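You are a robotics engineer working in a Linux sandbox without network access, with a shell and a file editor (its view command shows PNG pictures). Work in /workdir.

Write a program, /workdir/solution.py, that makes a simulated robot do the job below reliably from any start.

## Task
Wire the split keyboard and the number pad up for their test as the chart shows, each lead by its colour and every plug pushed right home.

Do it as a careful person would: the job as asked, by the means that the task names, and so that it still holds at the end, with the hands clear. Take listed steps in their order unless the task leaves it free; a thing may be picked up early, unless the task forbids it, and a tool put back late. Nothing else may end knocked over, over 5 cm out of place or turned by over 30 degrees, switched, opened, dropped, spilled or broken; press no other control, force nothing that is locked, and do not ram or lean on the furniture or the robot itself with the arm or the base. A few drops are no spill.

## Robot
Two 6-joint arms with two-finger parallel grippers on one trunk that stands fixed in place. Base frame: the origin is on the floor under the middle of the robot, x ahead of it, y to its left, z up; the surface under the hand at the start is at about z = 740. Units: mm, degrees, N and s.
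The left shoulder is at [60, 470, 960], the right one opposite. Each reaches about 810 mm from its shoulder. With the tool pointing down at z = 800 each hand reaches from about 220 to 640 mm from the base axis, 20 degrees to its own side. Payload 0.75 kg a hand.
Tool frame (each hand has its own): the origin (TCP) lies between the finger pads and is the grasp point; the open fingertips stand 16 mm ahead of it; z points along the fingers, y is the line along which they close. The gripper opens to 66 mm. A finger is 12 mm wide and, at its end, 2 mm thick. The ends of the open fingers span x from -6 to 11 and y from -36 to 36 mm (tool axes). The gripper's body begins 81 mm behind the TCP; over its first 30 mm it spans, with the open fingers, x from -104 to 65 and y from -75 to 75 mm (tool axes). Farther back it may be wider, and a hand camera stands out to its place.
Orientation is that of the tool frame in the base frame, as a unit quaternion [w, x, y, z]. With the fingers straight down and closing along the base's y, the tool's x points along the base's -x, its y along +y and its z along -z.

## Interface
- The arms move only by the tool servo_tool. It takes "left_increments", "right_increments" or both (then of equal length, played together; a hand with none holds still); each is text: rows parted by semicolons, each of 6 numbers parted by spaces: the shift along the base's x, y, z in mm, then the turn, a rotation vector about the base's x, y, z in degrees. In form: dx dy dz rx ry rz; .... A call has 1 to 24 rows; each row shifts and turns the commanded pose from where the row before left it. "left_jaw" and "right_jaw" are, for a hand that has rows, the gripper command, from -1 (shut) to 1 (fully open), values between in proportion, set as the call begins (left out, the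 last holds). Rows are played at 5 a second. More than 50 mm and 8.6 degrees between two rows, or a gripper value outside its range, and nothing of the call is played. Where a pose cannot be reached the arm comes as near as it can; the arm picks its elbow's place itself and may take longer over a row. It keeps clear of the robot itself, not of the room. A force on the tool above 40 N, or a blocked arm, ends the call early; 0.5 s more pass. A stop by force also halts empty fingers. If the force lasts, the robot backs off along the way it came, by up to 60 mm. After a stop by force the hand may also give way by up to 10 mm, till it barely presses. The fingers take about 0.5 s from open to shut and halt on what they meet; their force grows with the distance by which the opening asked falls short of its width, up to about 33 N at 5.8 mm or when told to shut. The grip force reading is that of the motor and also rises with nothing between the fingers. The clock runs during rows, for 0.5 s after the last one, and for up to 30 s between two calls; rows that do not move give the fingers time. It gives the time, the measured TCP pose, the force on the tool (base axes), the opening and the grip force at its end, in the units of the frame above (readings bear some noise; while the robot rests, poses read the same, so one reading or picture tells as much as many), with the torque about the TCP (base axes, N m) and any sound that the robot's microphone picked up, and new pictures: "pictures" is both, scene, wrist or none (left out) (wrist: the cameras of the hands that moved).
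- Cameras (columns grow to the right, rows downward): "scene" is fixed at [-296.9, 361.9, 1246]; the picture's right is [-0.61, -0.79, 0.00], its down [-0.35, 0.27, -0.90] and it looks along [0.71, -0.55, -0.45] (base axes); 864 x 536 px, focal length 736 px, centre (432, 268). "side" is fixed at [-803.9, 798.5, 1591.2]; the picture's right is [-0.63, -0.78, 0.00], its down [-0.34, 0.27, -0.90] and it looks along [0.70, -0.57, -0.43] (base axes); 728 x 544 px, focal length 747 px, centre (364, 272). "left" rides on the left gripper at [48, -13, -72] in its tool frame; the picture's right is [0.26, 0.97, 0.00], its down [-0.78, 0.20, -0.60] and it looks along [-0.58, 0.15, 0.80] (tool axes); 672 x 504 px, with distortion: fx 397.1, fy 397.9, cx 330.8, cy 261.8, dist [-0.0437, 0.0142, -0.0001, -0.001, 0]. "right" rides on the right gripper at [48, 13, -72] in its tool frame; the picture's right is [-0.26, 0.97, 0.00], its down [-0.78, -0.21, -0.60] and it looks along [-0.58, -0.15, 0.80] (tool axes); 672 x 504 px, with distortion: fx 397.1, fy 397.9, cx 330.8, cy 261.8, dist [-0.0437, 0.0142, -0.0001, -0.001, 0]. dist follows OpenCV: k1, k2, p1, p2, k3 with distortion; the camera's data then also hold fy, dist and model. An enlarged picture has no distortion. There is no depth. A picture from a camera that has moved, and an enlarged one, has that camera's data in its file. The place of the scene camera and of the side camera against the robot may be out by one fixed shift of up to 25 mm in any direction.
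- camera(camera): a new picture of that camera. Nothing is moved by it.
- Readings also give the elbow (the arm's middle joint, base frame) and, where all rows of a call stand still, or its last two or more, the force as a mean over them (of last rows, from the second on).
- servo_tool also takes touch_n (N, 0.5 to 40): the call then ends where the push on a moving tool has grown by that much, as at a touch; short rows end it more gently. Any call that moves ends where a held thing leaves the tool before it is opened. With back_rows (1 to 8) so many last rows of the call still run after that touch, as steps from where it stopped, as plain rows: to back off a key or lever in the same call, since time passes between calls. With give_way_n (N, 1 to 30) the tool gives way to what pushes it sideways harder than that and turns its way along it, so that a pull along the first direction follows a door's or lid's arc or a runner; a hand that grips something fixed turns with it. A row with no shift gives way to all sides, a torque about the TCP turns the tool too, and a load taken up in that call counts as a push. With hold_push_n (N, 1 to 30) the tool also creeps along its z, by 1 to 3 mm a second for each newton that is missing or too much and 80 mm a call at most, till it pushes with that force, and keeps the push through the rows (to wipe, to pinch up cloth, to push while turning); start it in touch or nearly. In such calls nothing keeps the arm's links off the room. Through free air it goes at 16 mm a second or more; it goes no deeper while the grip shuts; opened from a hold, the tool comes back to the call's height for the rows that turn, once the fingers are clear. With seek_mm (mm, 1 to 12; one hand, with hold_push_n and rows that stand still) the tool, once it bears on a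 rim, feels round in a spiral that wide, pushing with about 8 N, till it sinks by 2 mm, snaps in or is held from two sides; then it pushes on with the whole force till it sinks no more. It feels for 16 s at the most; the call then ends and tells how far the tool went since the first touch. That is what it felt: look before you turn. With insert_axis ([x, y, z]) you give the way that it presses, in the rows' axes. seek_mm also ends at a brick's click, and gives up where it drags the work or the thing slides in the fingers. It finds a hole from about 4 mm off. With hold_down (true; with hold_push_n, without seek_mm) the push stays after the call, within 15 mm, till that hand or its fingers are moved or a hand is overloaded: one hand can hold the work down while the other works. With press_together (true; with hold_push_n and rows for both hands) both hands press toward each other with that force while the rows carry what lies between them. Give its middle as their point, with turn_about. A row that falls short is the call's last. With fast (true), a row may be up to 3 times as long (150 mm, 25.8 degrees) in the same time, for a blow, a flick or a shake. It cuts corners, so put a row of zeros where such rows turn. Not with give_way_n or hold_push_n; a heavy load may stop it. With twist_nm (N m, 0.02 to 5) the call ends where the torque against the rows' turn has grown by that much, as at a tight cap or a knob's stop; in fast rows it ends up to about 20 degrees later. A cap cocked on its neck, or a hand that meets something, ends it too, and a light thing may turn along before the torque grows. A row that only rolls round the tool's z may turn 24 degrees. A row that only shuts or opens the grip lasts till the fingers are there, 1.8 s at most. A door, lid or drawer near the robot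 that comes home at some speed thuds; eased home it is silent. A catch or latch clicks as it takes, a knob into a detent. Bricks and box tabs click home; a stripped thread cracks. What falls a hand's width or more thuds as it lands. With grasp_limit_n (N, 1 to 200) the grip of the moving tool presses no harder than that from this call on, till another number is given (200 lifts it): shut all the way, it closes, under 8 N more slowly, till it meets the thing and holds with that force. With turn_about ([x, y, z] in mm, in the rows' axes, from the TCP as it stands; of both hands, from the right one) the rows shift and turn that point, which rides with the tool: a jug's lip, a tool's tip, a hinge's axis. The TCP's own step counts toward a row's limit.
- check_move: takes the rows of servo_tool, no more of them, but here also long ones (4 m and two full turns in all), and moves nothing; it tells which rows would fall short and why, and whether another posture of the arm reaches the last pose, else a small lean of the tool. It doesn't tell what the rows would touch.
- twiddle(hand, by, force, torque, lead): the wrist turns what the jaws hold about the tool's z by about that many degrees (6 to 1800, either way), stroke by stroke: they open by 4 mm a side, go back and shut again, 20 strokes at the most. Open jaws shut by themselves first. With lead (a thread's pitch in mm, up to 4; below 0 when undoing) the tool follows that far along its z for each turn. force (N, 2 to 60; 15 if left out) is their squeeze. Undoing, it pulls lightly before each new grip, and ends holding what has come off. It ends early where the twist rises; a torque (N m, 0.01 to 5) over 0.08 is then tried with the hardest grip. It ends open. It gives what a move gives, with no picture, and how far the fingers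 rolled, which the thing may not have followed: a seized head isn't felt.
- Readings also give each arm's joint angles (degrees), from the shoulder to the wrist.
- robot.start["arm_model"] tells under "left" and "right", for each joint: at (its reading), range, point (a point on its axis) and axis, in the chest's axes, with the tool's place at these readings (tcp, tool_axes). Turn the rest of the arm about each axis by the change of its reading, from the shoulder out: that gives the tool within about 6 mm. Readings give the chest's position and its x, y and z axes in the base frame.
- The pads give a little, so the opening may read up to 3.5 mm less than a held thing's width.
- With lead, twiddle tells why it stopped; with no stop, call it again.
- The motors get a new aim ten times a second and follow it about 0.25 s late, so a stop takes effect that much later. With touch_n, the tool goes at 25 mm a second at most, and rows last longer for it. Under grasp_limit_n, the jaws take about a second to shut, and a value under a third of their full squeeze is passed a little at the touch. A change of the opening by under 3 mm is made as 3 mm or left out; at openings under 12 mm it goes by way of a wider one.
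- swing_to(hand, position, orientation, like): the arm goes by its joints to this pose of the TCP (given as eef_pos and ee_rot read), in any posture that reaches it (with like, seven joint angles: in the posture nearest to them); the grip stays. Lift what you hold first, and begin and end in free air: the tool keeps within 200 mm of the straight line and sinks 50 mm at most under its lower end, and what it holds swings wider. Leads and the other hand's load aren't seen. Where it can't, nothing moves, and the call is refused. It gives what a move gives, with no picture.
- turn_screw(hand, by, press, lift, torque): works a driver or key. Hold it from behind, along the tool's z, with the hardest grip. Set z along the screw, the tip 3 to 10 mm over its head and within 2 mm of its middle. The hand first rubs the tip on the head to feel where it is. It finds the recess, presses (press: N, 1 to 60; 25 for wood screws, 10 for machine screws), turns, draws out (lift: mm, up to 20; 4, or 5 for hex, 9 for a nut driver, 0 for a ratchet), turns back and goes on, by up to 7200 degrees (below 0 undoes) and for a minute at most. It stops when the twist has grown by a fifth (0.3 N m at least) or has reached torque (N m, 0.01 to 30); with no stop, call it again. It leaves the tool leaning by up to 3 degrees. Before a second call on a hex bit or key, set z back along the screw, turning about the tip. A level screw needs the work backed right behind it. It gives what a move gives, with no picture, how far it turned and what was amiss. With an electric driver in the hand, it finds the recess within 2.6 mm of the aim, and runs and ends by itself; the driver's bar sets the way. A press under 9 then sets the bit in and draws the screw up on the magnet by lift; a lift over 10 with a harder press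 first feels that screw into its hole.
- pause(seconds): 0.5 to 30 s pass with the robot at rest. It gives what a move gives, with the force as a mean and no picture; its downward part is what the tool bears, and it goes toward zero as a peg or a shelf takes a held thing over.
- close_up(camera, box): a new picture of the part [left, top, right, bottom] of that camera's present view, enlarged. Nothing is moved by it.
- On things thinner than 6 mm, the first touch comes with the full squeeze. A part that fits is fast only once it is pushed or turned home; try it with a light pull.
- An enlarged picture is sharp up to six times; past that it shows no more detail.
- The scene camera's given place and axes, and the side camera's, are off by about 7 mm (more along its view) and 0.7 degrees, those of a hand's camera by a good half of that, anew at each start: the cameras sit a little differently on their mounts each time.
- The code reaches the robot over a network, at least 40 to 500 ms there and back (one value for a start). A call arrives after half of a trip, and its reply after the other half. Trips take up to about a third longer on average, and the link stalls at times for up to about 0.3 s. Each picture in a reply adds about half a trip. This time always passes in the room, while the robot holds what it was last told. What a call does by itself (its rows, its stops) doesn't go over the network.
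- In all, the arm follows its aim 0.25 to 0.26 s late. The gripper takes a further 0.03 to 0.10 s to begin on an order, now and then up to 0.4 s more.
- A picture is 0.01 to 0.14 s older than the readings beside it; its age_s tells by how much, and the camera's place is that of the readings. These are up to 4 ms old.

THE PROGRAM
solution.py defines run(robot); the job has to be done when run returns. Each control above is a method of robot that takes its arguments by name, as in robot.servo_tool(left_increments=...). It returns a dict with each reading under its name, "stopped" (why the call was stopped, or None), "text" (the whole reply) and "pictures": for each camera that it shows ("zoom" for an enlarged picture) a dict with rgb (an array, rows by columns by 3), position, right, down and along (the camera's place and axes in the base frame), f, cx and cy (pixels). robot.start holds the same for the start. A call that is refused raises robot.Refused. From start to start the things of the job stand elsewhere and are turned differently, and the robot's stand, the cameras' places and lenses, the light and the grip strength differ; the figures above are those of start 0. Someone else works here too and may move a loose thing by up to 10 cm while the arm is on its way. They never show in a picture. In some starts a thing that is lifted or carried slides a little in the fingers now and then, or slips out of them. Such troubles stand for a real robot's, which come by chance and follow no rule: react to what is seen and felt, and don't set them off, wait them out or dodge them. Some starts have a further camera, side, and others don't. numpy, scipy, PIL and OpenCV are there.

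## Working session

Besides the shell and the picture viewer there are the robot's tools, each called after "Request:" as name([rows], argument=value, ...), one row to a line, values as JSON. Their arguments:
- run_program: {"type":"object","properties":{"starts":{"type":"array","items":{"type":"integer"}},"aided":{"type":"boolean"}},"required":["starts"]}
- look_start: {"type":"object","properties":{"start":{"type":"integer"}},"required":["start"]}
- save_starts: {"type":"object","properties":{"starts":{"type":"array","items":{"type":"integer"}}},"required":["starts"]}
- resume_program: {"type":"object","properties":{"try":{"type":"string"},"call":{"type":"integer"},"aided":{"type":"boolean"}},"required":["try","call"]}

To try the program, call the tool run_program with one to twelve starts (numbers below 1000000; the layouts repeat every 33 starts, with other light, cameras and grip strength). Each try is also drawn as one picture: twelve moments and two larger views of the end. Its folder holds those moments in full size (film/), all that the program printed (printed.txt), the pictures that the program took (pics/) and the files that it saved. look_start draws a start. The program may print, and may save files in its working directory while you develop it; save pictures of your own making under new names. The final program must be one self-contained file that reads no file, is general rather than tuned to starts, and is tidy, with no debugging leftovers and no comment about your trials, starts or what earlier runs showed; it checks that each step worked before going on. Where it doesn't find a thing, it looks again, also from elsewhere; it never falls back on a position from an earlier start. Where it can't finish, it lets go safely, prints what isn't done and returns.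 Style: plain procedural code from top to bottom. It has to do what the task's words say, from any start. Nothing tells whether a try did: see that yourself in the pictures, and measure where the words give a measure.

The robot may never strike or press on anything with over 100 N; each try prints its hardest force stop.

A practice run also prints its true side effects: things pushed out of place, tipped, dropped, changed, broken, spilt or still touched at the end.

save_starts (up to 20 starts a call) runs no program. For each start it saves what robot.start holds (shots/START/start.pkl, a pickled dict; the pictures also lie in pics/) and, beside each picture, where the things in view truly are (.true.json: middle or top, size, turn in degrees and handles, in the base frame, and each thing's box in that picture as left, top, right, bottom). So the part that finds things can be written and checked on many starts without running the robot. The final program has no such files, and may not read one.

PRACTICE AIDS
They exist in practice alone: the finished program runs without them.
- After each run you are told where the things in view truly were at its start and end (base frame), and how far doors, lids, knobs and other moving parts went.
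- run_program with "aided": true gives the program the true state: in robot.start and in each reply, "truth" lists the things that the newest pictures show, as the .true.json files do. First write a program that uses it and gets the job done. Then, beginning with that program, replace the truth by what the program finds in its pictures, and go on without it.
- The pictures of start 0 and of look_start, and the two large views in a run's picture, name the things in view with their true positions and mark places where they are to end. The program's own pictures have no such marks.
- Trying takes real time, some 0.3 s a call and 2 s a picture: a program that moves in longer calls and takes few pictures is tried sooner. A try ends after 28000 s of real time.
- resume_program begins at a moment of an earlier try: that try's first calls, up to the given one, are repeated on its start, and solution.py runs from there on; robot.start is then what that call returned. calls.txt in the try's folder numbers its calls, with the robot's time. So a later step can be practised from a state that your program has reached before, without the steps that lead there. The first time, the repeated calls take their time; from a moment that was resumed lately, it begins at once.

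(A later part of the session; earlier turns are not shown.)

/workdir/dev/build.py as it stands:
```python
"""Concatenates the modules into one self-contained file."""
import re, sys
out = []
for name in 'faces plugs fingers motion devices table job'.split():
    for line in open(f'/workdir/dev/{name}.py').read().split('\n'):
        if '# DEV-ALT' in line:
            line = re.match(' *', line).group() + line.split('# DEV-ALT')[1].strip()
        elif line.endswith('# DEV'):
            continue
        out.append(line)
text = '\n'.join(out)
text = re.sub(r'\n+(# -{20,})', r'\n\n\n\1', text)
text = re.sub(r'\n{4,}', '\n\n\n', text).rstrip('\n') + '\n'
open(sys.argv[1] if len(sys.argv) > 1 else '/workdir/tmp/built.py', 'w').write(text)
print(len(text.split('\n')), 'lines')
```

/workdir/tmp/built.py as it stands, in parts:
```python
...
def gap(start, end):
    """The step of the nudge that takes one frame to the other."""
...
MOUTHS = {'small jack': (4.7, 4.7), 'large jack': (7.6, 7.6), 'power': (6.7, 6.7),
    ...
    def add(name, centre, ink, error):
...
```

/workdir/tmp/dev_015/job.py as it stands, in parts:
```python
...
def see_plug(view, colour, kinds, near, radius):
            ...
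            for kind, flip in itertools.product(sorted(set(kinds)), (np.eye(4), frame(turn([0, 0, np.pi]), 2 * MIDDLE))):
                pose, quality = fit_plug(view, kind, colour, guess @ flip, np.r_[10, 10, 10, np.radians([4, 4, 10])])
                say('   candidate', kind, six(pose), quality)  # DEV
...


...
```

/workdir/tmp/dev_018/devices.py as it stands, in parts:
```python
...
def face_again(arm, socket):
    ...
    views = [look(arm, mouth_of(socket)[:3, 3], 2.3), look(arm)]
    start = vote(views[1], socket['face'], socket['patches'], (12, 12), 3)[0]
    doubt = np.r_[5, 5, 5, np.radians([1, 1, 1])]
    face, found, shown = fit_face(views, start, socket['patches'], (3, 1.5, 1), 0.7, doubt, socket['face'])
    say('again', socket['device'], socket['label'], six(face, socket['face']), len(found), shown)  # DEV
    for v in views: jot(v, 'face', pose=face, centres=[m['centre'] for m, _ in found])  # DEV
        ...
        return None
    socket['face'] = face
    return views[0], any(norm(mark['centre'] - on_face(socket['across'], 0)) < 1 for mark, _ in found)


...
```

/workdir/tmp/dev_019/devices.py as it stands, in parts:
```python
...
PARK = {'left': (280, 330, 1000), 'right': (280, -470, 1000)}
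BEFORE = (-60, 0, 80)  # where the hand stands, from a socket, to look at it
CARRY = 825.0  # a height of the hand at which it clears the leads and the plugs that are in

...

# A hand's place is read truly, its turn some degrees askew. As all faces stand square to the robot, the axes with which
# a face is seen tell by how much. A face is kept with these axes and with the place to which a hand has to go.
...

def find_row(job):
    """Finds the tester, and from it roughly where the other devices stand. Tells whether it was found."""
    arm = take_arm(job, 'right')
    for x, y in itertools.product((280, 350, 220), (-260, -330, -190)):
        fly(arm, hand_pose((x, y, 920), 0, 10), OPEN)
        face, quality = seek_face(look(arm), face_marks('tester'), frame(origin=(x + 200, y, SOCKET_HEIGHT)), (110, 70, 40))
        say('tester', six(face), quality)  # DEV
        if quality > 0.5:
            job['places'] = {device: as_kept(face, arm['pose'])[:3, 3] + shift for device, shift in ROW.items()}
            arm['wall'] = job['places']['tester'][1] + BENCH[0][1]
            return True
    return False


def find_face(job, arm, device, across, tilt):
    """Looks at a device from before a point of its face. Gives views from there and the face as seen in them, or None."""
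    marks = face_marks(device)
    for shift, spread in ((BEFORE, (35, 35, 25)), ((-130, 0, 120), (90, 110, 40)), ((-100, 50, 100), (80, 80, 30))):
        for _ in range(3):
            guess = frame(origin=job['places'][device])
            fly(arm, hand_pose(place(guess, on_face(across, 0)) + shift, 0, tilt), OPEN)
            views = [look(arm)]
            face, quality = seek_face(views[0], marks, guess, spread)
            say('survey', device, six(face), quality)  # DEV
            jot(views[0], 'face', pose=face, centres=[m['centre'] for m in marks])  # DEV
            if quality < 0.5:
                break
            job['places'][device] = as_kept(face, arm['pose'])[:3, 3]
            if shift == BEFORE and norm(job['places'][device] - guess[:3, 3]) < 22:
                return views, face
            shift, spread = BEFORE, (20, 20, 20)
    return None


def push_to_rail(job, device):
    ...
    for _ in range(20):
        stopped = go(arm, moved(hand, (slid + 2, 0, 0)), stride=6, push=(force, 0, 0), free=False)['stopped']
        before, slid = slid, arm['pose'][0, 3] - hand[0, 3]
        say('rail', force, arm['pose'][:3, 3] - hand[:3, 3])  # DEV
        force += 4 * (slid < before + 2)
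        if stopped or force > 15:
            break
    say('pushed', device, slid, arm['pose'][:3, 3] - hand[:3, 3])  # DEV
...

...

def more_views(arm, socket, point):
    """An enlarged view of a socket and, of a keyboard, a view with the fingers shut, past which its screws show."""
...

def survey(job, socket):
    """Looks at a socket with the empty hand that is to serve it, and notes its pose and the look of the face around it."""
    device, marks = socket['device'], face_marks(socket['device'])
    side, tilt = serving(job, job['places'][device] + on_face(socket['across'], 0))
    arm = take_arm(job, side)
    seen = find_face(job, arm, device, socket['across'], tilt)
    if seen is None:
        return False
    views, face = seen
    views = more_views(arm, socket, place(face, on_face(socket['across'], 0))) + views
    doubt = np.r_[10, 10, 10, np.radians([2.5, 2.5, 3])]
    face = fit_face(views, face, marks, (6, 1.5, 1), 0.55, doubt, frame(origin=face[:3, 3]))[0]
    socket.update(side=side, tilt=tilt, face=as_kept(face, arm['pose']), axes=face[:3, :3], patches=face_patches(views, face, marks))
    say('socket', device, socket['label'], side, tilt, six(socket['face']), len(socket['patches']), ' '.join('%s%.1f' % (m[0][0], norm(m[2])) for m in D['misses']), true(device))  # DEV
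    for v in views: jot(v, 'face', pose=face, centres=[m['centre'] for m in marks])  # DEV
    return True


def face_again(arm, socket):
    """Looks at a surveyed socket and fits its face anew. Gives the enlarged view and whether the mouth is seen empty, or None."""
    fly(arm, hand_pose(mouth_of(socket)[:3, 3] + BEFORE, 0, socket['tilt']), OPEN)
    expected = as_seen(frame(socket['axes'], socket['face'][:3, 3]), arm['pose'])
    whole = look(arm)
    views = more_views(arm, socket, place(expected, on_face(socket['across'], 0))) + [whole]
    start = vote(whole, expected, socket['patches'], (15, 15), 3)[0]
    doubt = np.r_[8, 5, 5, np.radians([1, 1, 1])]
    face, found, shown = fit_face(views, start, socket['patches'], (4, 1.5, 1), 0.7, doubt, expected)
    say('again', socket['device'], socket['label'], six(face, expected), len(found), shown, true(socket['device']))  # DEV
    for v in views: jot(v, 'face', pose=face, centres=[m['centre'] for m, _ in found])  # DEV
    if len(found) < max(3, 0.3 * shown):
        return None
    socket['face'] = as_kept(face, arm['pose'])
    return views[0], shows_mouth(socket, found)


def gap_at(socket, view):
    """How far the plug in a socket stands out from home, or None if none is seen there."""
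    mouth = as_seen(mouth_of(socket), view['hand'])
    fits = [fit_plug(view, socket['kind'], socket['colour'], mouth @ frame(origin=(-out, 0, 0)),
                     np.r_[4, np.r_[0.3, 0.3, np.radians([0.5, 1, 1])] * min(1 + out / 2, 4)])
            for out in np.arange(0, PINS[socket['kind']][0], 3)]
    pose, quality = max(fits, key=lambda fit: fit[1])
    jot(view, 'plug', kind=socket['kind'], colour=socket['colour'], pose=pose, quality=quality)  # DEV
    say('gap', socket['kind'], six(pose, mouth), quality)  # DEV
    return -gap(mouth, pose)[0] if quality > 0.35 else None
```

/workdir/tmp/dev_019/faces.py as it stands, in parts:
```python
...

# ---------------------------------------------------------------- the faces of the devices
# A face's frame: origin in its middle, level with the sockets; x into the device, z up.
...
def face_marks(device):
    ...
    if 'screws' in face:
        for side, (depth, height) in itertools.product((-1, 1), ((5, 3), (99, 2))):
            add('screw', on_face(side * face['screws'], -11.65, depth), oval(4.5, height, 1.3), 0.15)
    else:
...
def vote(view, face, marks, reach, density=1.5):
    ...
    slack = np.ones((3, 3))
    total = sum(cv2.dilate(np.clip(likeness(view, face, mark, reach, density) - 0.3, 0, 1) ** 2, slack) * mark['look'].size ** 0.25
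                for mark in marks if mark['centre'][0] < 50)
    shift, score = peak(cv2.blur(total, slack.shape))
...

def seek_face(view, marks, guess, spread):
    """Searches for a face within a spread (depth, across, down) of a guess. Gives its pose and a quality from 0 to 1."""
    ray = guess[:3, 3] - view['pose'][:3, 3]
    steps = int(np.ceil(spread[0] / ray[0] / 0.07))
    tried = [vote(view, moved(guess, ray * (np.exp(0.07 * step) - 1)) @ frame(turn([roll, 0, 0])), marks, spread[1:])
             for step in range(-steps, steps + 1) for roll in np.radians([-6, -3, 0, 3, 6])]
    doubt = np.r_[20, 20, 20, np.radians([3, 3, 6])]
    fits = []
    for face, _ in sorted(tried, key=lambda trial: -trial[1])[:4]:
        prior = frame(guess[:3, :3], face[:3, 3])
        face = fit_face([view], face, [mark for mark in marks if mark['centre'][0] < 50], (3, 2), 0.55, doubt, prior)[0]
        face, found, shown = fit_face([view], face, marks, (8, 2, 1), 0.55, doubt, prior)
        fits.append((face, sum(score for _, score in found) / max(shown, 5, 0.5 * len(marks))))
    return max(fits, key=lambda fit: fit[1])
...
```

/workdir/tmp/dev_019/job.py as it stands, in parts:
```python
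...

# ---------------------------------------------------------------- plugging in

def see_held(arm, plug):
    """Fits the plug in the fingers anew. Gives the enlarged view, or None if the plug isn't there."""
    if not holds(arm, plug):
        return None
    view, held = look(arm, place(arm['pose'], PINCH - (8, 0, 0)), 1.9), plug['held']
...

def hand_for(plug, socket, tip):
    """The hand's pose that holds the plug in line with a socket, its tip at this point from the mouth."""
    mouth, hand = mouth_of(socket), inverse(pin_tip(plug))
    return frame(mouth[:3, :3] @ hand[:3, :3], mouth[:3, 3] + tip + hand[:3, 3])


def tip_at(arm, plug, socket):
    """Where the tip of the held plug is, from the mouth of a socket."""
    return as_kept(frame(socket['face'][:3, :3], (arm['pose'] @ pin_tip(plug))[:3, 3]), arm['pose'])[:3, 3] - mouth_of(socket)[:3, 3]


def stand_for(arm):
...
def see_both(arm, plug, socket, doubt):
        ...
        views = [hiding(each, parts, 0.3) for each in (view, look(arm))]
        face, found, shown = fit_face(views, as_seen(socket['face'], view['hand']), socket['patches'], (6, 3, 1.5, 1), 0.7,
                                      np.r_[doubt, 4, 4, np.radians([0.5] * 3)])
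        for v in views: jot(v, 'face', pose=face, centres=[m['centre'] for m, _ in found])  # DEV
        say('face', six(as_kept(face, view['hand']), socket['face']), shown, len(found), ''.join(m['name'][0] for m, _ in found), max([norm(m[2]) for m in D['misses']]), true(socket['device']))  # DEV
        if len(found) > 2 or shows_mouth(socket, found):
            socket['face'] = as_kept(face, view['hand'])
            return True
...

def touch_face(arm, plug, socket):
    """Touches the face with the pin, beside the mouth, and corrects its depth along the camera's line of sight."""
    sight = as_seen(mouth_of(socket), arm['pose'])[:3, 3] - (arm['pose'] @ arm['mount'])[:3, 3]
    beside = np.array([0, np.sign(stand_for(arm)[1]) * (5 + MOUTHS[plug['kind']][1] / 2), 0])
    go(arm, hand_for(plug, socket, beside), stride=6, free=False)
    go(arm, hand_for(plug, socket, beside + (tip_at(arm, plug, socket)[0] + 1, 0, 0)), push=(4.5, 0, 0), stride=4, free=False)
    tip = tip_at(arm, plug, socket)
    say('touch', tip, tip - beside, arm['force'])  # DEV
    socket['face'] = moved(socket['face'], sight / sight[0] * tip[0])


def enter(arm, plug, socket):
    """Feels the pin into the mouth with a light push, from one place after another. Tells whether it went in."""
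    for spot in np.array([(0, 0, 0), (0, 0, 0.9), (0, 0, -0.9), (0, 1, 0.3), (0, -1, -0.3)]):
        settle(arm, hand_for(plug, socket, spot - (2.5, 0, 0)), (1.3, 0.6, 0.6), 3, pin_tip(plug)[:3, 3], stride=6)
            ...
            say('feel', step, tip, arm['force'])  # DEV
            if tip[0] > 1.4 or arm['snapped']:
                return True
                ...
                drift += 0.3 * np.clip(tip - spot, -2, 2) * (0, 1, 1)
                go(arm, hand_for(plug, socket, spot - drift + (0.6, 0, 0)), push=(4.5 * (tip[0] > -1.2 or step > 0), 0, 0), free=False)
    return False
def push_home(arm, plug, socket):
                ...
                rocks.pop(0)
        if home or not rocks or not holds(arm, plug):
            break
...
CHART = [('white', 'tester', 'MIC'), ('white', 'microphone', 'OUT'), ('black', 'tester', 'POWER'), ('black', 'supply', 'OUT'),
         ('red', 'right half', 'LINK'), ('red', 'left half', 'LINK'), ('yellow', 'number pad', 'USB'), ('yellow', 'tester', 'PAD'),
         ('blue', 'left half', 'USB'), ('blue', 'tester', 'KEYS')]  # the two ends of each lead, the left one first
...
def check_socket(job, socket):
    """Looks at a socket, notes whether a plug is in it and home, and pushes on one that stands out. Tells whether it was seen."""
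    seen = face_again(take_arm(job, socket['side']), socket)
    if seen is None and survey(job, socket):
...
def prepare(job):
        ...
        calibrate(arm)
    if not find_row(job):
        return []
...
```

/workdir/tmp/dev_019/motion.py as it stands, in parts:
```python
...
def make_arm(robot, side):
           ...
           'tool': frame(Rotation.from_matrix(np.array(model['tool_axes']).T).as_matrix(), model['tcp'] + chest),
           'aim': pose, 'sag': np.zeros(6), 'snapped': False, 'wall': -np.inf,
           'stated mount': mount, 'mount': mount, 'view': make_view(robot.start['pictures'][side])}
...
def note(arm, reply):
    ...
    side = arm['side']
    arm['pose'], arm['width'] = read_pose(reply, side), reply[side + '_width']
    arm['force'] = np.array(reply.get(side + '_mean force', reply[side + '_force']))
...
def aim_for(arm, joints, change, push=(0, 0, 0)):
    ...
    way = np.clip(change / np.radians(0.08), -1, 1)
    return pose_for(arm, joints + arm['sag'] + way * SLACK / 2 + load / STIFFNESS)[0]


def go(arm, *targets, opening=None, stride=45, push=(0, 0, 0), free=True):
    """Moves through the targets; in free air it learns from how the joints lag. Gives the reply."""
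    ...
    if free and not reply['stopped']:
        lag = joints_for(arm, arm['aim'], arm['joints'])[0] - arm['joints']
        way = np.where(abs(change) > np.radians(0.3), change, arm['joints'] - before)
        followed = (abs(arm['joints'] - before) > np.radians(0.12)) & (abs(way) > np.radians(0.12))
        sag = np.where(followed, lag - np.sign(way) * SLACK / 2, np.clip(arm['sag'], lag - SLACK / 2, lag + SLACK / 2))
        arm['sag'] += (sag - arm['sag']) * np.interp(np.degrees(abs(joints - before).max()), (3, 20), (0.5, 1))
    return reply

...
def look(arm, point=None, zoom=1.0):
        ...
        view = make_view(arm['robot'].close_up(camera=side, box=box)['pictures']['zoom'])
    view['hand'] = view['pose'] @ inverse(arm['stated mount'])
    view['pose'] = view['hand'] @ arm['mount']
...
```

View /workdir/tmp/m.png

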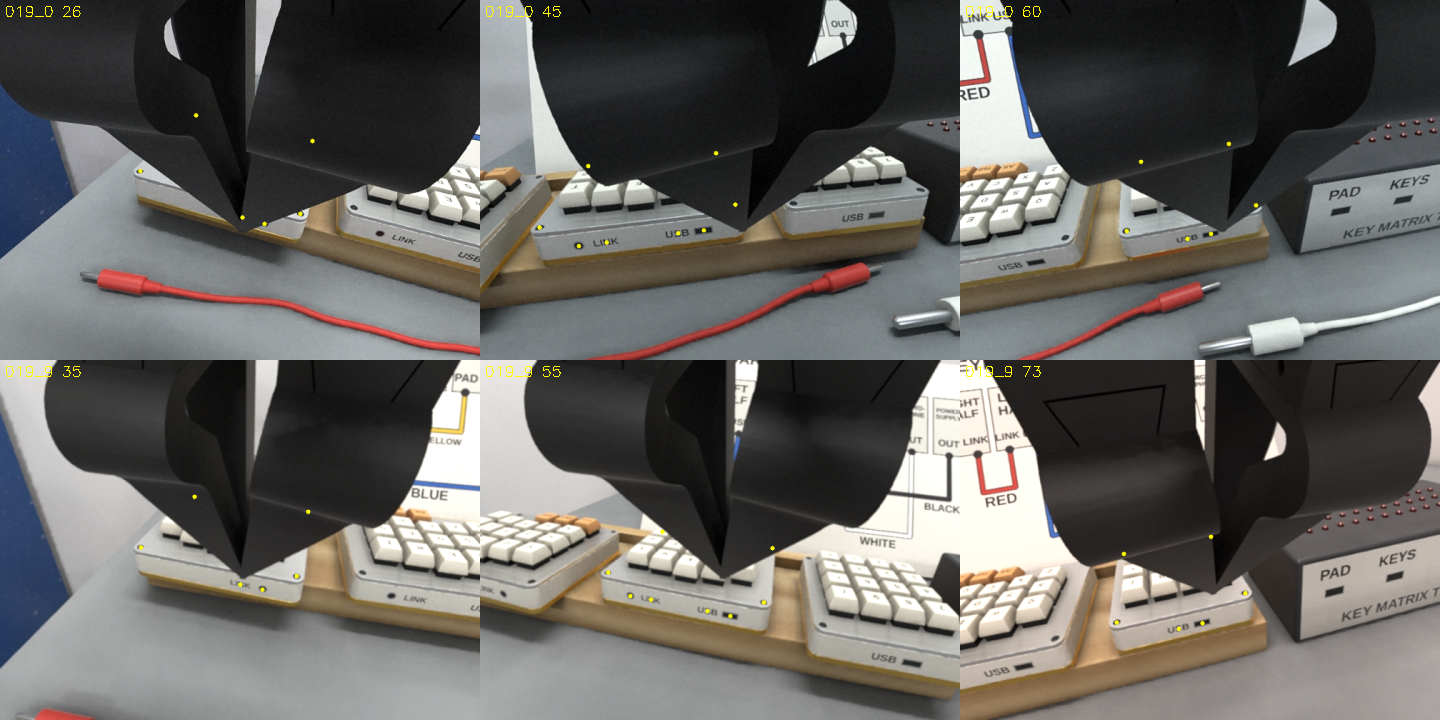

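```bash
cd /workdir; python - <<'E'
import re
def sub(name, old, new, count=1):
    p=f'/workdir/dev/{name}.py'; s=open(p).read()
    assert s.count(old)>=1, (name, old[:60])
    assert count!=1 or s.count(old)==1, (name, old[:60], s.count(old))
    open(p,'w').write(s.replace(old,new))
def func(name, fn, new):
    p=f'/workdir/dev/{name}.py'; s=open(p).read()
    m=re.search(r'^def %s\(.*?(?=^\S|\Z)'%fn, s[:], re.S|re.M) if False else None
    start=s.index('\ndef %s('%fn)+1
    m=re.compile(r'\n\n\n|\n*\Z').search(s,start)
    end=m.start()
    if new: s=s[:start]+new.strip('\n')+s[end:]
    else: s=s[:start]+s[m.end():]
    open(p,'w').write(s)
open('/workdir/dev/edit.py','w').write('''import re
def sub(name, old, new, count=1):
    p=f'/workdir/dev/{name}.py'; s=open(p).read()
    assert s.count(old)>=1, (name, old[:60])
    assert count!=1 or s.count(old)==1, (name, old[:60], s.count(old))
    open(p,'w').write(s.replace(old,new))
def func(name, fn, new):
    p=f'/workdir/dev/{name}.py'; s=open(p).read()
    start=s.index('\\ndef %s('%fn)+1
    m=re.compile(r'\\n\\n\\n|\\n*\\Z').search(s,start)
    s=s[:start]+new.strip('\\n')+s[m.start():] if new else s[:start]+s[m.end():]
    open(p,'w').write(s)
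''')

# faces: no rear screws
sub('faces', """        for side, (depth, height) in itertools.product((-1, 1), ((5, 3), (99, 2))):
            add('screw', on_face(side * face['screws'], -11.65, depth), oval(4.5, height, 1.3), 0.15)""",
"""        for side in (-1, 1):
            add('screw', on_face(side * face['screws'], -11.65, 5), oval(4.5, 3.5, 1.3), 0.15)""")
sub('faces', """mark['look'].size ** 0.25
                for mark in marks if mark['centre'][0] < 50)""", """mark['look'].size ** 0.25
                for mark in marks)""")
func('faces','seek_face','''
def seek_face(view, marks, guess, spread):
    """Searches for a face within a spread (depth, across, down) of a guess. Gives its pose and a quality from 0 to 1."""
    ray = guess[:3, 3] - view['pose'][:3, 3]
    steps = int(np.ceil(spread[0] / ray[0] / 0.07))
    tried = [vote(view, moved(guess, ray * (np.exp(0.07 * step) - 1)) @ frame(turn([roll, 0, 0])), marks, spread[1:])
             for step in range(-steps, steps + 1) for roll in np.radians([-6, -3, 0, 3, 6])]
    fits = []
    for face, _ in sorted(tried, key=lambda trial: -trial[1])[:4]:
        face, found, shown = fit_face([view], face, marks, (3, 2, 5, 1), 0.55, np.r_[20, 20, 20, np.radians([1, 1, 4])], frame(origin=face[:3, 3]))
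        fits.append((face, sum(score for _, score in found) / max(shown, 3.5, 0.5 * len(marks))))
    return max(fits, key=lambda fit: fit[1])
''')
sub('faces', """# ---------------------------------------------------------------- the faces of the devices""", '''def straight_edges(view, far):
    """The long straight edges over the table up to x = far: the normals of their planes through the camera, and their lengths."""
    grey = np.uint8(np.clip(view['grey'] * 120 / np.median(view['grey']), 0, 255))
    ends = cv2.createLineSegmentDetector().detect(grey)[0].reshape(-1, 2, 2)
    flat = cv2.undistortPoints(((ends - view['centre']) / view['focal']).reshape(-1, 1, 2), np.eye(3), view['dist'])
    rays = np.dstack([flat.reshape(-1, 2, 2), np.ones((len(ends), 2))]) @ view['pose'][:3, :3].T
    eye, middles, lengths = view['pose'][:3, 3], rays.mean(1), norm(ends[:, 0] - ends[:, 1], axis=1)
    keep = (lengths > 25) & (middles[:, 0] * (eye[2] - 800) < middles[:, 2] * (eye[0] - far))
    keep &= sample(cv2.erode(view['clear'], np.ones((7, 7))), ends.mean(1)[:, None])[:, 0] > 0.99
    normals = np.cross(rays[keep, 0], rays[keep, 1])
    return normals / norm(normals, axis=1)[:, None], lengths[keep]


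# ---------------------------------------------------------------- the faces of the devices''')

# motion: twist and slack
sub('motion', """'aim': pose, 'sag': np.zeros(6), 'snapped': False, 'wall': -np.inf,""",
 """'aim': pose, 'sag': np.zeros(6), 'slack': SLACK, 'twist': np.eye(4), 'edges': [], 'snapped': False, 'wall': -np.inf,""")
sub('motion', "read_pose(reply, side), reply[side + '_width']", "read_pose(reply, side) @ arm['twist'], reply[side + '_width']")
sub('motion', "way * SLACK / 2 + load", "way * arm['slack'] / 2 + load")
sub('motion', """        lag = joints_for(arm, arm['aim'], arm['joints'])[0] - arm['joints']
        way = np.where(abs(change) > np.radians(0.3), change, arm['joints'] - before)
        followed = (abs(arm['joints'] - before) > np.radians(0.12)) & (abs(way) > np.radians(0.12))
        sag = np.where(followed, lag - np.sign(way) * SLACK / 2, np.clip(arm['sag'], lag - SLACK / 2, lag + SLACK / 2))
        arm['sag'] += (sag - arm['sag']) * np.interp(np.degrees(abs(joints - before).max()), (3, 20), (0.5, 1))
    return reply""", """        learn_lag(arm, arm['joints'] - before, change)
    trace_go(arm, before, joints, change, push, free, reply)  # DEV
    return reply""")
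sub('motion', '''def go(arm, *targets''', '''def learn_lag(arm, travel, change):
    """Learns from where the joints have come to rest, after this travel with this last change, how they lag behind their aim."""
    lag = joints_for(arm, arm['aim'], arm['joints'])[0] - arm['joints'] - arm['sag']
    way = np.where(abs(change) > np.radians(0.3), change, travel)
    followed = np.minimum(abs(travel), abs(way)) > np.radians(0.12)
    way = np.sign(np.where(followed, way, lag))
    error = (lag - way * arm['slack'] / 2) * (followed | (abs(lag) > arm['slack'] / 2))
    far = np.interp(np.degrees(abs(travel).max()), (3, 20), (0, 1))
    arm['sag'] = arm['sag'] + error * (0.4 + 0.6 * far)
    arm['slack'] = np.clip(arm['slack'] + error * way * 0.5 * (1 - far), 0.6 * SLACK, 2.5 * SLACK)


def go(arm, *targets''')
sub('motion', "view['hand'] = view['pose'] @ inverse(arm['stated mount'])", "view['hand'] = view['pose'] @ inverse(arm['stated mount']) @ arm['twist']")
open('/workdir/dev/motion.py','a').write('''

def untwist(arm):
    """Finds how the hand is turned from its reading, by the edges seen from around here: most run along the base's axes."""
    places, axes, normals, lengths = (np.concatenate(column) for column in zip(*arm['edges']))
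    weights, twist, rows = lengths * np.exp(-norm(places - arm['pose'][:3, 3], axis=1) / 150), np.eye(3), np.arange(len(lengths))
    for width in np.radians([5, 3, 2, 1.2, 0.8, 0.5, 0.5, 0.4]):
        misses = np.einsum('kij,kj->ki', axes, normals @ twist.T)
        nearest = abs(misses).argmin(1)
        misses, slope = misses[rows, nearest], np.cross(normals @ twist.T, axes[rows, nearest])
        weighted = slope.T * weights / (1 + (misses / width) ** 2) ** 2
        twist = turn(-np.linalg.solve(weighted @ slope + np.eye(3), weighted @ misses + turn_vector(twist))) @ twist
    for key in ('pose', 'aim', 'tool', 'twist'):
        arm[key] = arm[key] @ inverse(arm['twist']) @ frame(twist)
    say('twist', arm['side'], np.degrees(turn_vector(twist)))  # DEV


def look_square(arm, far):
    """A picture of the hand's camera, whose straight edges up to x = far are first used to untwist the hand."""
    view = look(arm)
    read = view['hand'] @ inverse(arm['twist'])
    arm['edges'].append([np.array([read[:3, 3]] * 0)])
''')
func('motion','look_square','''
def look_square(arm, far):
    """A picture of the hand's camera, whose straight edges up to x = far are first used to untwist the hand."""
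    view = look(arm)
    read, (normals, lengths) = view['hand'] @ inverse(arm['twist']), straight_edges(view, far)
    arm['edges'].append((np.tile(read[:3, 3], (len(lengths), 1)), np.tile(read[:3, :3], (len(lengths), 1, 1)),
                         normals @ view['hand'][:3, :3], lengths))
    untwist(arm)
    view.update(hand=read @ arm['twist'], pose=read @ arm['twist'] @ arm['mount'])
    trace_view(arm, view)  # DEV
    return view
''')
open('/workdir/dev/hooks.py','a').write('''
def trace_go(arm, before, joints, change, push, free, reply):
    import motion
    aim = motion.joints_for(arm, arm['aim'], arm['joints'])[0]
    with open('moves.pkl', 'ab') as f:
        pickle.dump(dict(n=D['calls'], side=arm['side'], before=before, want=joints, change=change, got=arm['joints'], aim=aim, push=push, free=free,
                         stopped=reply['stopped'], sag=arm['sag'], slack=arm['slack'], pose=arm['pose'], force=arm['force'], width=arm['width'],
                         torque=reply[arm['side'] + '_ft_torque']), f)
''')

# devices
sub('devices', "BEFORE = (-60, 0, 80)  # where the hand stands, from a socket, to look at it\n", "")
func('devices','serving','''
def before(point, tilt):
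    """The hand's pose for a look at a point of a face, such that the fingers hide only what is above it."""
    return hand_pose(point + (-30 - tilt, 0, 110 - tilt), 0, tilt)


def serving(job, point):
    """The arm and the tilt of its hand for work on a point near the faces: an arm that is stretched out is hard to steer."""
    def merit(choice):
        side, tilt = choice
        bend = min(elbow_bend(job['arms'][side], pose) for pose in (hand_pose(point + (-20, 0, 10), 0, tilt), before(point, tilt)))
        return min(bend, 70) - 0.4 * tilt + 8 * (side == 'left' and bend > 0)

    return max(itertools.product(PARK, (20, 25, 30)), key=merit)
''')
s=open('/workdir/dev/devices.py').read()
a=s.index("# A hand's place is read truly"); b=s.index("def find_row")
open('/workdir/dev/devices.py','w').write(s[:a]+s[b:])
func('devices','find_row','''
def find_row(job):
    """Finds the tester, and from it roughly where the other devices stand. Tells whether it was found."""
    arm = take_arm(job, 'right')
    for x, y in itertools.product((280, 350, 220), (-260, -330, -190)):
        fly(arm, hand_pose((x, y, 920), 0, 10), OPEN)
        face, quality = seek_face(look(arm), face_marks('tester'), frame(origin=(x + 200, y, SOCKET_HEIGHT)), (110, 70, 40))
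        say('tester', six(face), quality)  # DEV
        job['places'] = {'tester': arm['pose'][:3, 3] - place(inverse(face), arm['pose'][:3, 3])}
        if quality > 0.5 and find_face(job, arm, 'tester', 0, 20):
            job['places'] = {device: job['places']['tester'] + shift for device, shift in ROW.items()}
            arm['wall'] = job['places']['tester'][1] + BENCH[0][1]
            return True
    return False
''')
func('devices','find_face','''
def find_face(job, arm, device, across, tilt):
    """Looks at a device from before a point of its face. Gives the view from there and the face's pose, or None."""
    marks = face_marks(device)
    for back, spread in (((0, 0, 0), (35, 35, 25)), ((-70, 0, 40), (90, 110, 40)), ((-40, 50, 20), (80, 80, 30))):
        for _ in range(3):
            guess = frame(origin=job['places'][device])
            fly(arm, before(place(guess, on_face(across, 0)) + back, tilt), OPEN)
            view = look_square(arm, guess[0, 3] + 100)
            face, quality = seek_face(view, marks, guess, spread)
            say('survey', device, six(face), quality)  # DEV
            jot(view, 'face', pose=face, centres=[m['centre'] for m in marks])  # DEV
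            if quality < 0.55:
                break
            job['places'][device] = face[:3, 3]
            if not any(back) and norm(face[:3, 3] - guess[:3, 3]) < 22:
                return view, face
            back, spread = (0, 0, 0), (20, 20, 20)
    return None
''')
sub('devices', """        stopped = go(arm, moved(hand, (slid + 2, 0, 0)), stride=6, push=(force, 0, 0), free=False)['stopped']
        before, slid = slid, arm['pose'][0, 3] - hand[0, 3]
        say('rail', force, arm['pose'][:3, 3] - hand[:3, 3])  # DEV
        force += 4 * (slid < before + 2)
        if stopped or force > 15:
            break""", """        lift = max(0, force - 11) / 2  # its front feet may hang over the edge of the tray
        stopped = go(arm, moved(hand, (slid + 2, 0, 0)), stride=6, push=(force, 0, lift), free=False)['stopped']
        last, slid = slid, arm['pose'][0, 3] - hand[0, 3]
        say('rail', force, arm['pose'][:3, 3] - hand[:3, 3])  # DEV
        force = force + 4 if slid < last + 2 else min(force, 11)
        if stopped or force > (23 if job['places'][device][0] + slid < job['places']['tester'][0] - 8 else 11):
            break""")
func('devices','more_views','')
func('devices','survey','''
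def survey(job, socket):
    """Looks at a socket with the empty hand that is to serve it, and notes its pose and the look of the face around it."""
    device, marks = socket['device'], face_marks(socket['device'])
    side, tilt = serving(job, job['places'][device] + on_face(socket['across'], 0))
    arm = take_arm(job, side)
    seen = find_face(job, arm, device, socket['across'], tilt)
    if seen is None:
        return False
    view, face = seen
    views = [look(arm, place(face, on_face(socket['across'], 0)), 2.3), view]
    face = fit_face(views, face, marks, (2, 1.5, 1), 0.55, np.r_[10, 10, 10, np.radians([0.7, 0.5, 3])], frame(origin=face[:3, 3]))[0]
    socket.update(side=side, tilt=tilt, face=face, patches=face_patches(views, face, marks))
    say('socket', device, socket['label'], side, tilt, six(socket['face']), len(socket['patches']), ' '.join('%s%.1f' % (m[0][0], norm(m[2])) for m in D['misses']), true(device))  # DEV
    for v in views: jot(v, 'face', pose=face, centres=[m['centre'] for m in marks])  # DEV
    return True
''')
func('devices','face_again','''
def face_again(arm, socket):
    """Looks at a surveyed socket and fits its face anew. Gives the enlarged view and whether the mouth is seen empty, or None."""
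    fly(arm, before(mouth_of(socket)[:3, 3], socket['tilt']), OPEN)
    untwist(arm)
    views, expected = [look(arm, mouth_of(socket)[:3, 3], 2.3), look(arm)], level_frame(socket['face'])
    start = vote(views[1], expected, socket['patches'], (15, 15), 3)[0]
    face, found, shown = fit_face(views, start, socket['patches'], (4, 1.5, 1), 0.7, np.r_[8, 5, 5, np.radians([0.7, 0.5, 2])], expected)
    say('again', socket['device'], socket['label'], six(face, socket['face']), len(found), shown, true(socket['device']))  # DEV
    for v in views: jot(v, 'face', pose=face, centres=[m['centre'] for m, _ in found])  # DEV
    if len(found) < max(3, 0.3 * shown):
        return None
    socket['face'] = face
    return views[0], shows_mouth(socket, found)
''')
func('devices','gap_at','''
def gap_at(socket, view):
    """How far the plug in a socket stands out from home, or None if none is seen there."""
    mouth, length = mouth_of(socket), PINS[socket['kind']][0]
    fits = [fit_plug(view, socket['kind'], socket['colour'], mouth @ frame(origin=(-out, 0, 0)),
                     np.r_[4, np.r_[0.3, 0.3, np.radians([0.5, 1, 1])] * (1 + 2 * out / length)])
            for out in np.arange(0, length, 3)]
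    pose, quality = max(fits, key=lambda fit: fit[1] * (norm(gap(mouth, fit[0])[1:3]) < 2.5))
    jot(view, 'plug', kind=socket['kind'], colour=socket['colour'], pose=pose, quality=quality)  # DEV
    say('gap', socket['kind'], six(pose, mouth), quality, [(round(float(q), 2), six(p, mouth)[:3].round(1)) for p, q in fits[:3]])  # DEV
    return -gap(mouth, pose)[0] if quality > 0.35 and norm(gap(mouth, pose)[1:3]) < 2.5 else None
''')

# job
func('job','hand_for','''
def hand_for(plug, socket, tip):
    """The hand's pose that holds the plug in line with a socket, its tip at this point from the mouth."""
    return mouth_of(socket) @ frame(origin=tip) @ inverse(pin_tip(plug))
''')
func('job','tip_at','''
def tip_at(arm, plug, socket):
    """Where the tip of the held plug is, from the mouth of a socket."""
    return gap(mouth_of(socket), arm['pose'] @ pin_tip(plug))[:3]
''')
sub('job', "as_seen(socket['face'], view['hand']), socket['patches']", "socket['face'], socket['patches']")
sub('job', "six(as_kept(face, view['hand']), socket['face'])", "six(face, socket['face'])")
sub('job', "socket['face'] = as_kept(face, view['hand'])", "socket['face'] = face")
sub('job', "np.r_[doubt, 4, 4, np.radians([0.5] * 3)])", "np.r_[doubt, 4, 4, np.radians([0.3] * 3)])")
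func('job','touch_face','''
def touch_face(arm, plug, socket):
    """Touches the face with the pin, beside the mouth, and corrects its depth along the camera's line of sight."""
    sight = mouth_of(socket)[:3, 3] - (arm['pose'] @ arm['mount'])[:3, 3]
    beside = np.array([0, np.sign(stand_for(arm)[1]) * (8 + MOUTHS[plug['kind']][1] / 2), 0])
    go(arm, hand_for(plug, socket, beside + (2, 0, 0)), stride=6, free=False)
    go(arm, hand_for(plug, socket, beside + (tip_at(arm, plug, socket)[0] + 0.6, 0, 0)), push=(FEEL, 0, 0), stride=4, free=False)
    tip = tip_at(arm, plug, socket)
    say('touch', tip, tip - beside, arm['force'])  # DEV
    socket['face'] = moved(socket['face'], sight / sight[0] * tip[0])
''')
sub('job', """plugging in

def see_held""", """plugging in

FEEL = 4.5  # the push with which a pin feels for a mouth


def see_held""")
sub('job', "np.array([(0, 0, 0), (0, 0, 0.9), (0, 0, -0.9), (0, 1, 0.3), (0, -1, -0.3)])", "np.array([(0, 0, 0.4), (0, 0, 1.4), (0, 0, -0.6), (0, 1.1, 0.7), (0, -1.1, 0.1)])")
sub('job', "if tip[0] > 1.4 or arm['snapped']:", "if tip[0] > (1.4 if step < 3 else 0.5) or arm['snapped']:")
sub('job', "push=(4.5 * (tip[0]", "push=(FEEL * (tip[0]")
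sub('job', "if home or not rocks or not holds(arm, plug):", "if home or not rocks or not holds(arm, plug) or (force > 19 and tip[0] < 1.8):")
sub('table', "np.radians([4, 4, 10])]", "np.radians([3, 3, 10])]")
E
grep -n "before" dev/*.py | grep -E "^dev/(devices|table|job|motion)" | cut -c1-140; : > tmp/only.txt; python dev/build.py; python - <<'E'
import sys; sys.path.insert(0,'/workdir/dev')
import job
E
```

```text
dev/devices.py:7:BENCH = np.array([(-250, -420), (0, 580)])  # the corners of the table before the devices, likewise; a wall stands along it
dev/devices.py:45:def before(point, tilt):
dev/devices.py:54:        bend = min(elbow_bend(job['arms'][side], pose) for pose in (hand_pose(point + (-20, 0, 10), 0, tilt), before(point
dev/devices.py:76:    """Looks at a device from before a point of its face. Gives the view from there and the face's pose, or None."""
dev/devices.py:81:            fly(arm, before(place(guess, on_face(across, 0)) + back, tilt), OPEN)
dev/devices.py:146:    fly(arm, before(mouth_of(socket)[:3, 3], socket['tilt']), OPEN)
dev/job.py:42:    """Holds the plug before its socket and fits both anew, the face within a doubt of its depth. Tells whether both were seen
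dev/job.py:97:        before, tip = tip, tip_at(arm, plug, socket)
dev/job.py:99:        if not arm['snapped'] and (tip[0] < before[0] + 2.5 or tip[0] > length - 2):
dev/motion.py:7:SLACK = np.radians([0.6, 1.3, 0.85, 0.55, 0.3, 0.3])  # how far a joint's aim can swing before friction lets it follow
dev/motion.py:144:    poses, before, joints, start = [], arm['joints'], arm['joints'], arm['pose']
dev/motion.py:152:        learn_lag(arm, arm['joints'] - before, change)
dev/motion.py:153:    trace_go(arm, before, joints, change, push, free, reply)  # DEV
dev/table.py:9:    """The corners of the table before the devices."""
1412 lines
```

```bash
cd /workdir; python - <<'E'
import sys; sys.path.insert(0,'/workdir/dev')
from edit import *
sub('devices','def before(point','def viewpoint(point')
sub('devices','before(point, tilt)))','viewpoint(point, tilt)))')
sub('devices','fly(arm, before(','fly(arm, viewpoint(',2)
sub('devices',"lift = max(0, force - 11) / 2  #","lift = (force > 15) * force / 4  #")
sub('devices',"- 8 else 11):","- 8 else 15):")
E
cat > dev/d7.py <<'E'
import sys,pickle,glob; sys.path.insert(0,'/workdir/dev')
from job import *
from view import load,marks
for run in sys.argv[1:]:
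    run=run.replace('_','_start'); print(run)
    seen=set()
    for n,tag,d in marks(run):
        if tag!='face' or n>100 or n in seen: continue
        v=load(run,n)
        if v['width']<60 or v['focal'][0]>500: continue
        seen.add(n)
        k=len(d['centres']); dev={8:'left half',15:'tester'}.get(k)
        if k==6: dev='right half' if abs(d['centres'][-1][1])>50 else 'number pad'
        if dev is None: continue
        arm={'edges':[],'twist':np.eye(4),'pose':v['hand'],'aim':v['hand'],'tool':np.eye(4),'side':v['side']}
        nr,l=straight_edges(v,d['pose'][0,3]+100)
        arm['edges'].append((np.tile(v['hand'][:3,3],(len(l),1)),np.tile(v['hand'][:3,:3],(len(l),1,1)),nr@v['hand'][:3,:3],l))
        untwist(arm); mount=inverse(v['hand'])@v['pose']; v['pose']=arm['pose']@mount
        f,q=seek_face(v,face_marks(dev),frame(origin=d['pose'][:3,3]+(10,5,-5)),(35,35,25))
        t=[x for x in v['truth'] or [] if dev.split()[0] in x['name']]
        print(n,v['side'][0],dev,six(f).round(1),round(q,2),len(D['misses']),[(np.round(x.get('centre',x.get('top'))),x['yaw']) for x in t][:1])
E
cd tmp; python ../dev/d7.py 019_0 019_4 019_30
```

```text
019_start0
14 l right half [448.7 166.6 777.8  -0.6  -0.   -0.5] 0.8 3 [(array([501., 168., 785.]), 88.0)]
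23 l right half [454.4 165.5 778.    0.2  -0.2  -0.4] 0.82 3 [(array([505., 168., 785.]), 90.0)]
28 l left half [469.9  21.1 781.5  -1.1  -0.2  -1.3] 0.95 5 [(array([522.,  25., 786.]), 90.0)]
36 l left half [470.9  22.2 779.5  -0.9  -0.1  -0.8] 0.95 4 [(array([523.,  25., 786.]), 90.0)]
42 r left half [469.3  27.9 780.8   0.2  -0.1   0.5] 0.82 3 [(array([523.,  25., 786.]), 90.0)]
47 r number pad [ 463.6 -100.8  780.2    0.5   -0.5   -0.8] 0.95 4 [(array([ 517., -106.,  786.]), 88.0)]
57 r number pad [ 468.4 -105.9  778.7   -0.     0.1    1.2] 0.8 3 [(array([ 522., -107.,  786.]), 92.0)]
62 r tester [ 469.  -277.4  780.8    0.2   -0.1    0.1] 0.86 13 []
65 r tester [ 469.7 -277.3  780.5    0.2   -0.3    0.1] 0.92 10 []
68 r tester [ 469.8 -277.8  780.7   -0.1   -0.3   -0.1] 0.91 10 []
71 r tester [ 469.4 -277.6  780.7    0.1    0.1    0.1] 0.91 8 []
019_start4
14 l right half [509.6 163.1 781.4  -0.   -0.    0.5] 0.53 2 [(array([565., 166., 786.]), 94.0)]
24 l right half [516.3 166.9 778.9   0.1  -0.1  -0.2] 0.82 3 [(array([573., 168., 786.]), 90.0)]
29 l left half [509.4   9.9 776.6  -1.7   0.4   1. ] 0.94 6 [(array([569.,  19., 786.]), 93.0)]
38 l left half [514.3  18.3 777.1  -0.5   0.2  -0.1] 0.95 6 [(array([572.,  20., 786.]), 91.0)]
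44 r left half [521.3  22.2 781.1   0.3   0.    0.4] 0.81 3 [(array([572.,  20., 786.]), 91.0)]
49 r number pad [ 521.1 -103.3  780.7    0.5   -0.4    0.6] 0.95 4 [(array([ 572., -105.,  786.]), 90.0)]
57 r number pad [ 522.2 -103.6  780.     0.2   -0.    -0.1] 0.81 3 [(array([ 573., -105.,  786.]), 90.0)]
59 r number pad [ 521.  -103.7  779.5    0.3   -0.3    0.2] 0.94 4 [(array([ 573., -105.,  786.]), 90.0)]
61 r number pad [ 522.2 -103.3  780.2    0.1   -0.1   -0.2] 0.81 3 [(array([ 573., -105.,  786.]), 90.0)]
63 r number pad [ 522.4 -104.1  783.    -0.1    0.     0.1] 0.81 3 [(array([ 573., -105.,  786.]), 90.0)]
65 r number pad [ 522.2 -103.4  780.1    0.2   -0.1   -0.1] 0.81 3 [(array([ 573., -105.,  786.]), 90.0)]
67 r number pad [ 521.7 -103.3  780.3    0.6   -0.3    0.5] 0.95 4 [(array([ 573., -105.,  786.]), 90.0)]
69 r tester [ 520.3 -278.1  779.9    0.1    0.4    0.2] 0.93 14 []
72 r tester [ 521.1 -278.5  780.1    0.1   -0.4    0. ] 0.93 11 []
75 r tester [ 521.3 -278.9  779.8   -0.1   -0.2   -0.1] 0.92 13 []
78 r tester [ 521.2 -278.7  779.8   -0.1   -0.1   -0.1] 0.92 10 []
019_start30
26 l right half [399.9 231.3 776.2  -0.4  -0.   -0.2] 0.81 3 [(array([452., 227., 785.]), 89.0)]
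35 l right half [400.2 232.1 775.3   0.   -0.   -0.1] 0.82 3 [(array([453., 227., 785.]), 88.0)]
40 l left half [397.3  87.1 777.    0.1   0.9  -4. ] 0.93 6 [(array([453.,  74., 786.]), 84.0)]
52 l left half [420.6  79.  778.6  -0.6   0.1  -0.6] 0.93 6 [(array([471.,  72., 786.]), 88.0)]
57 l left half [416.7  79.2 778.5   0.6  -0.4   0.6] 0.95 4 [(array([471.,  72., 786.]), 88.0)]
63 r number pad [416.5 -55.1 777.5   0.3  -0.4   0.4] 0.94 4 [(array([472., -55., 786.]), 90.0)]
71 r number pad [417.7 -54.2 779.    0.1  -0.1   0.1] 0.8 3 [(array([473., -55., 786.]), 90.0)]
76 r tester [ 416.3 -229.4  779.4    0.    -0.1    0.1] 0.92 15 []
79 r tester [ 416.8 -229.3  779.5    0.    -0.3    0. ] 0.92 11 []
82 r tester [ 416.9 -229.   779.5   -0.    -0.3   -0.1] 0.89 3 []
85 r tester [ 417.4 -229.   780.1   -0.    -0.1    0. ] 0.91 9 []
```

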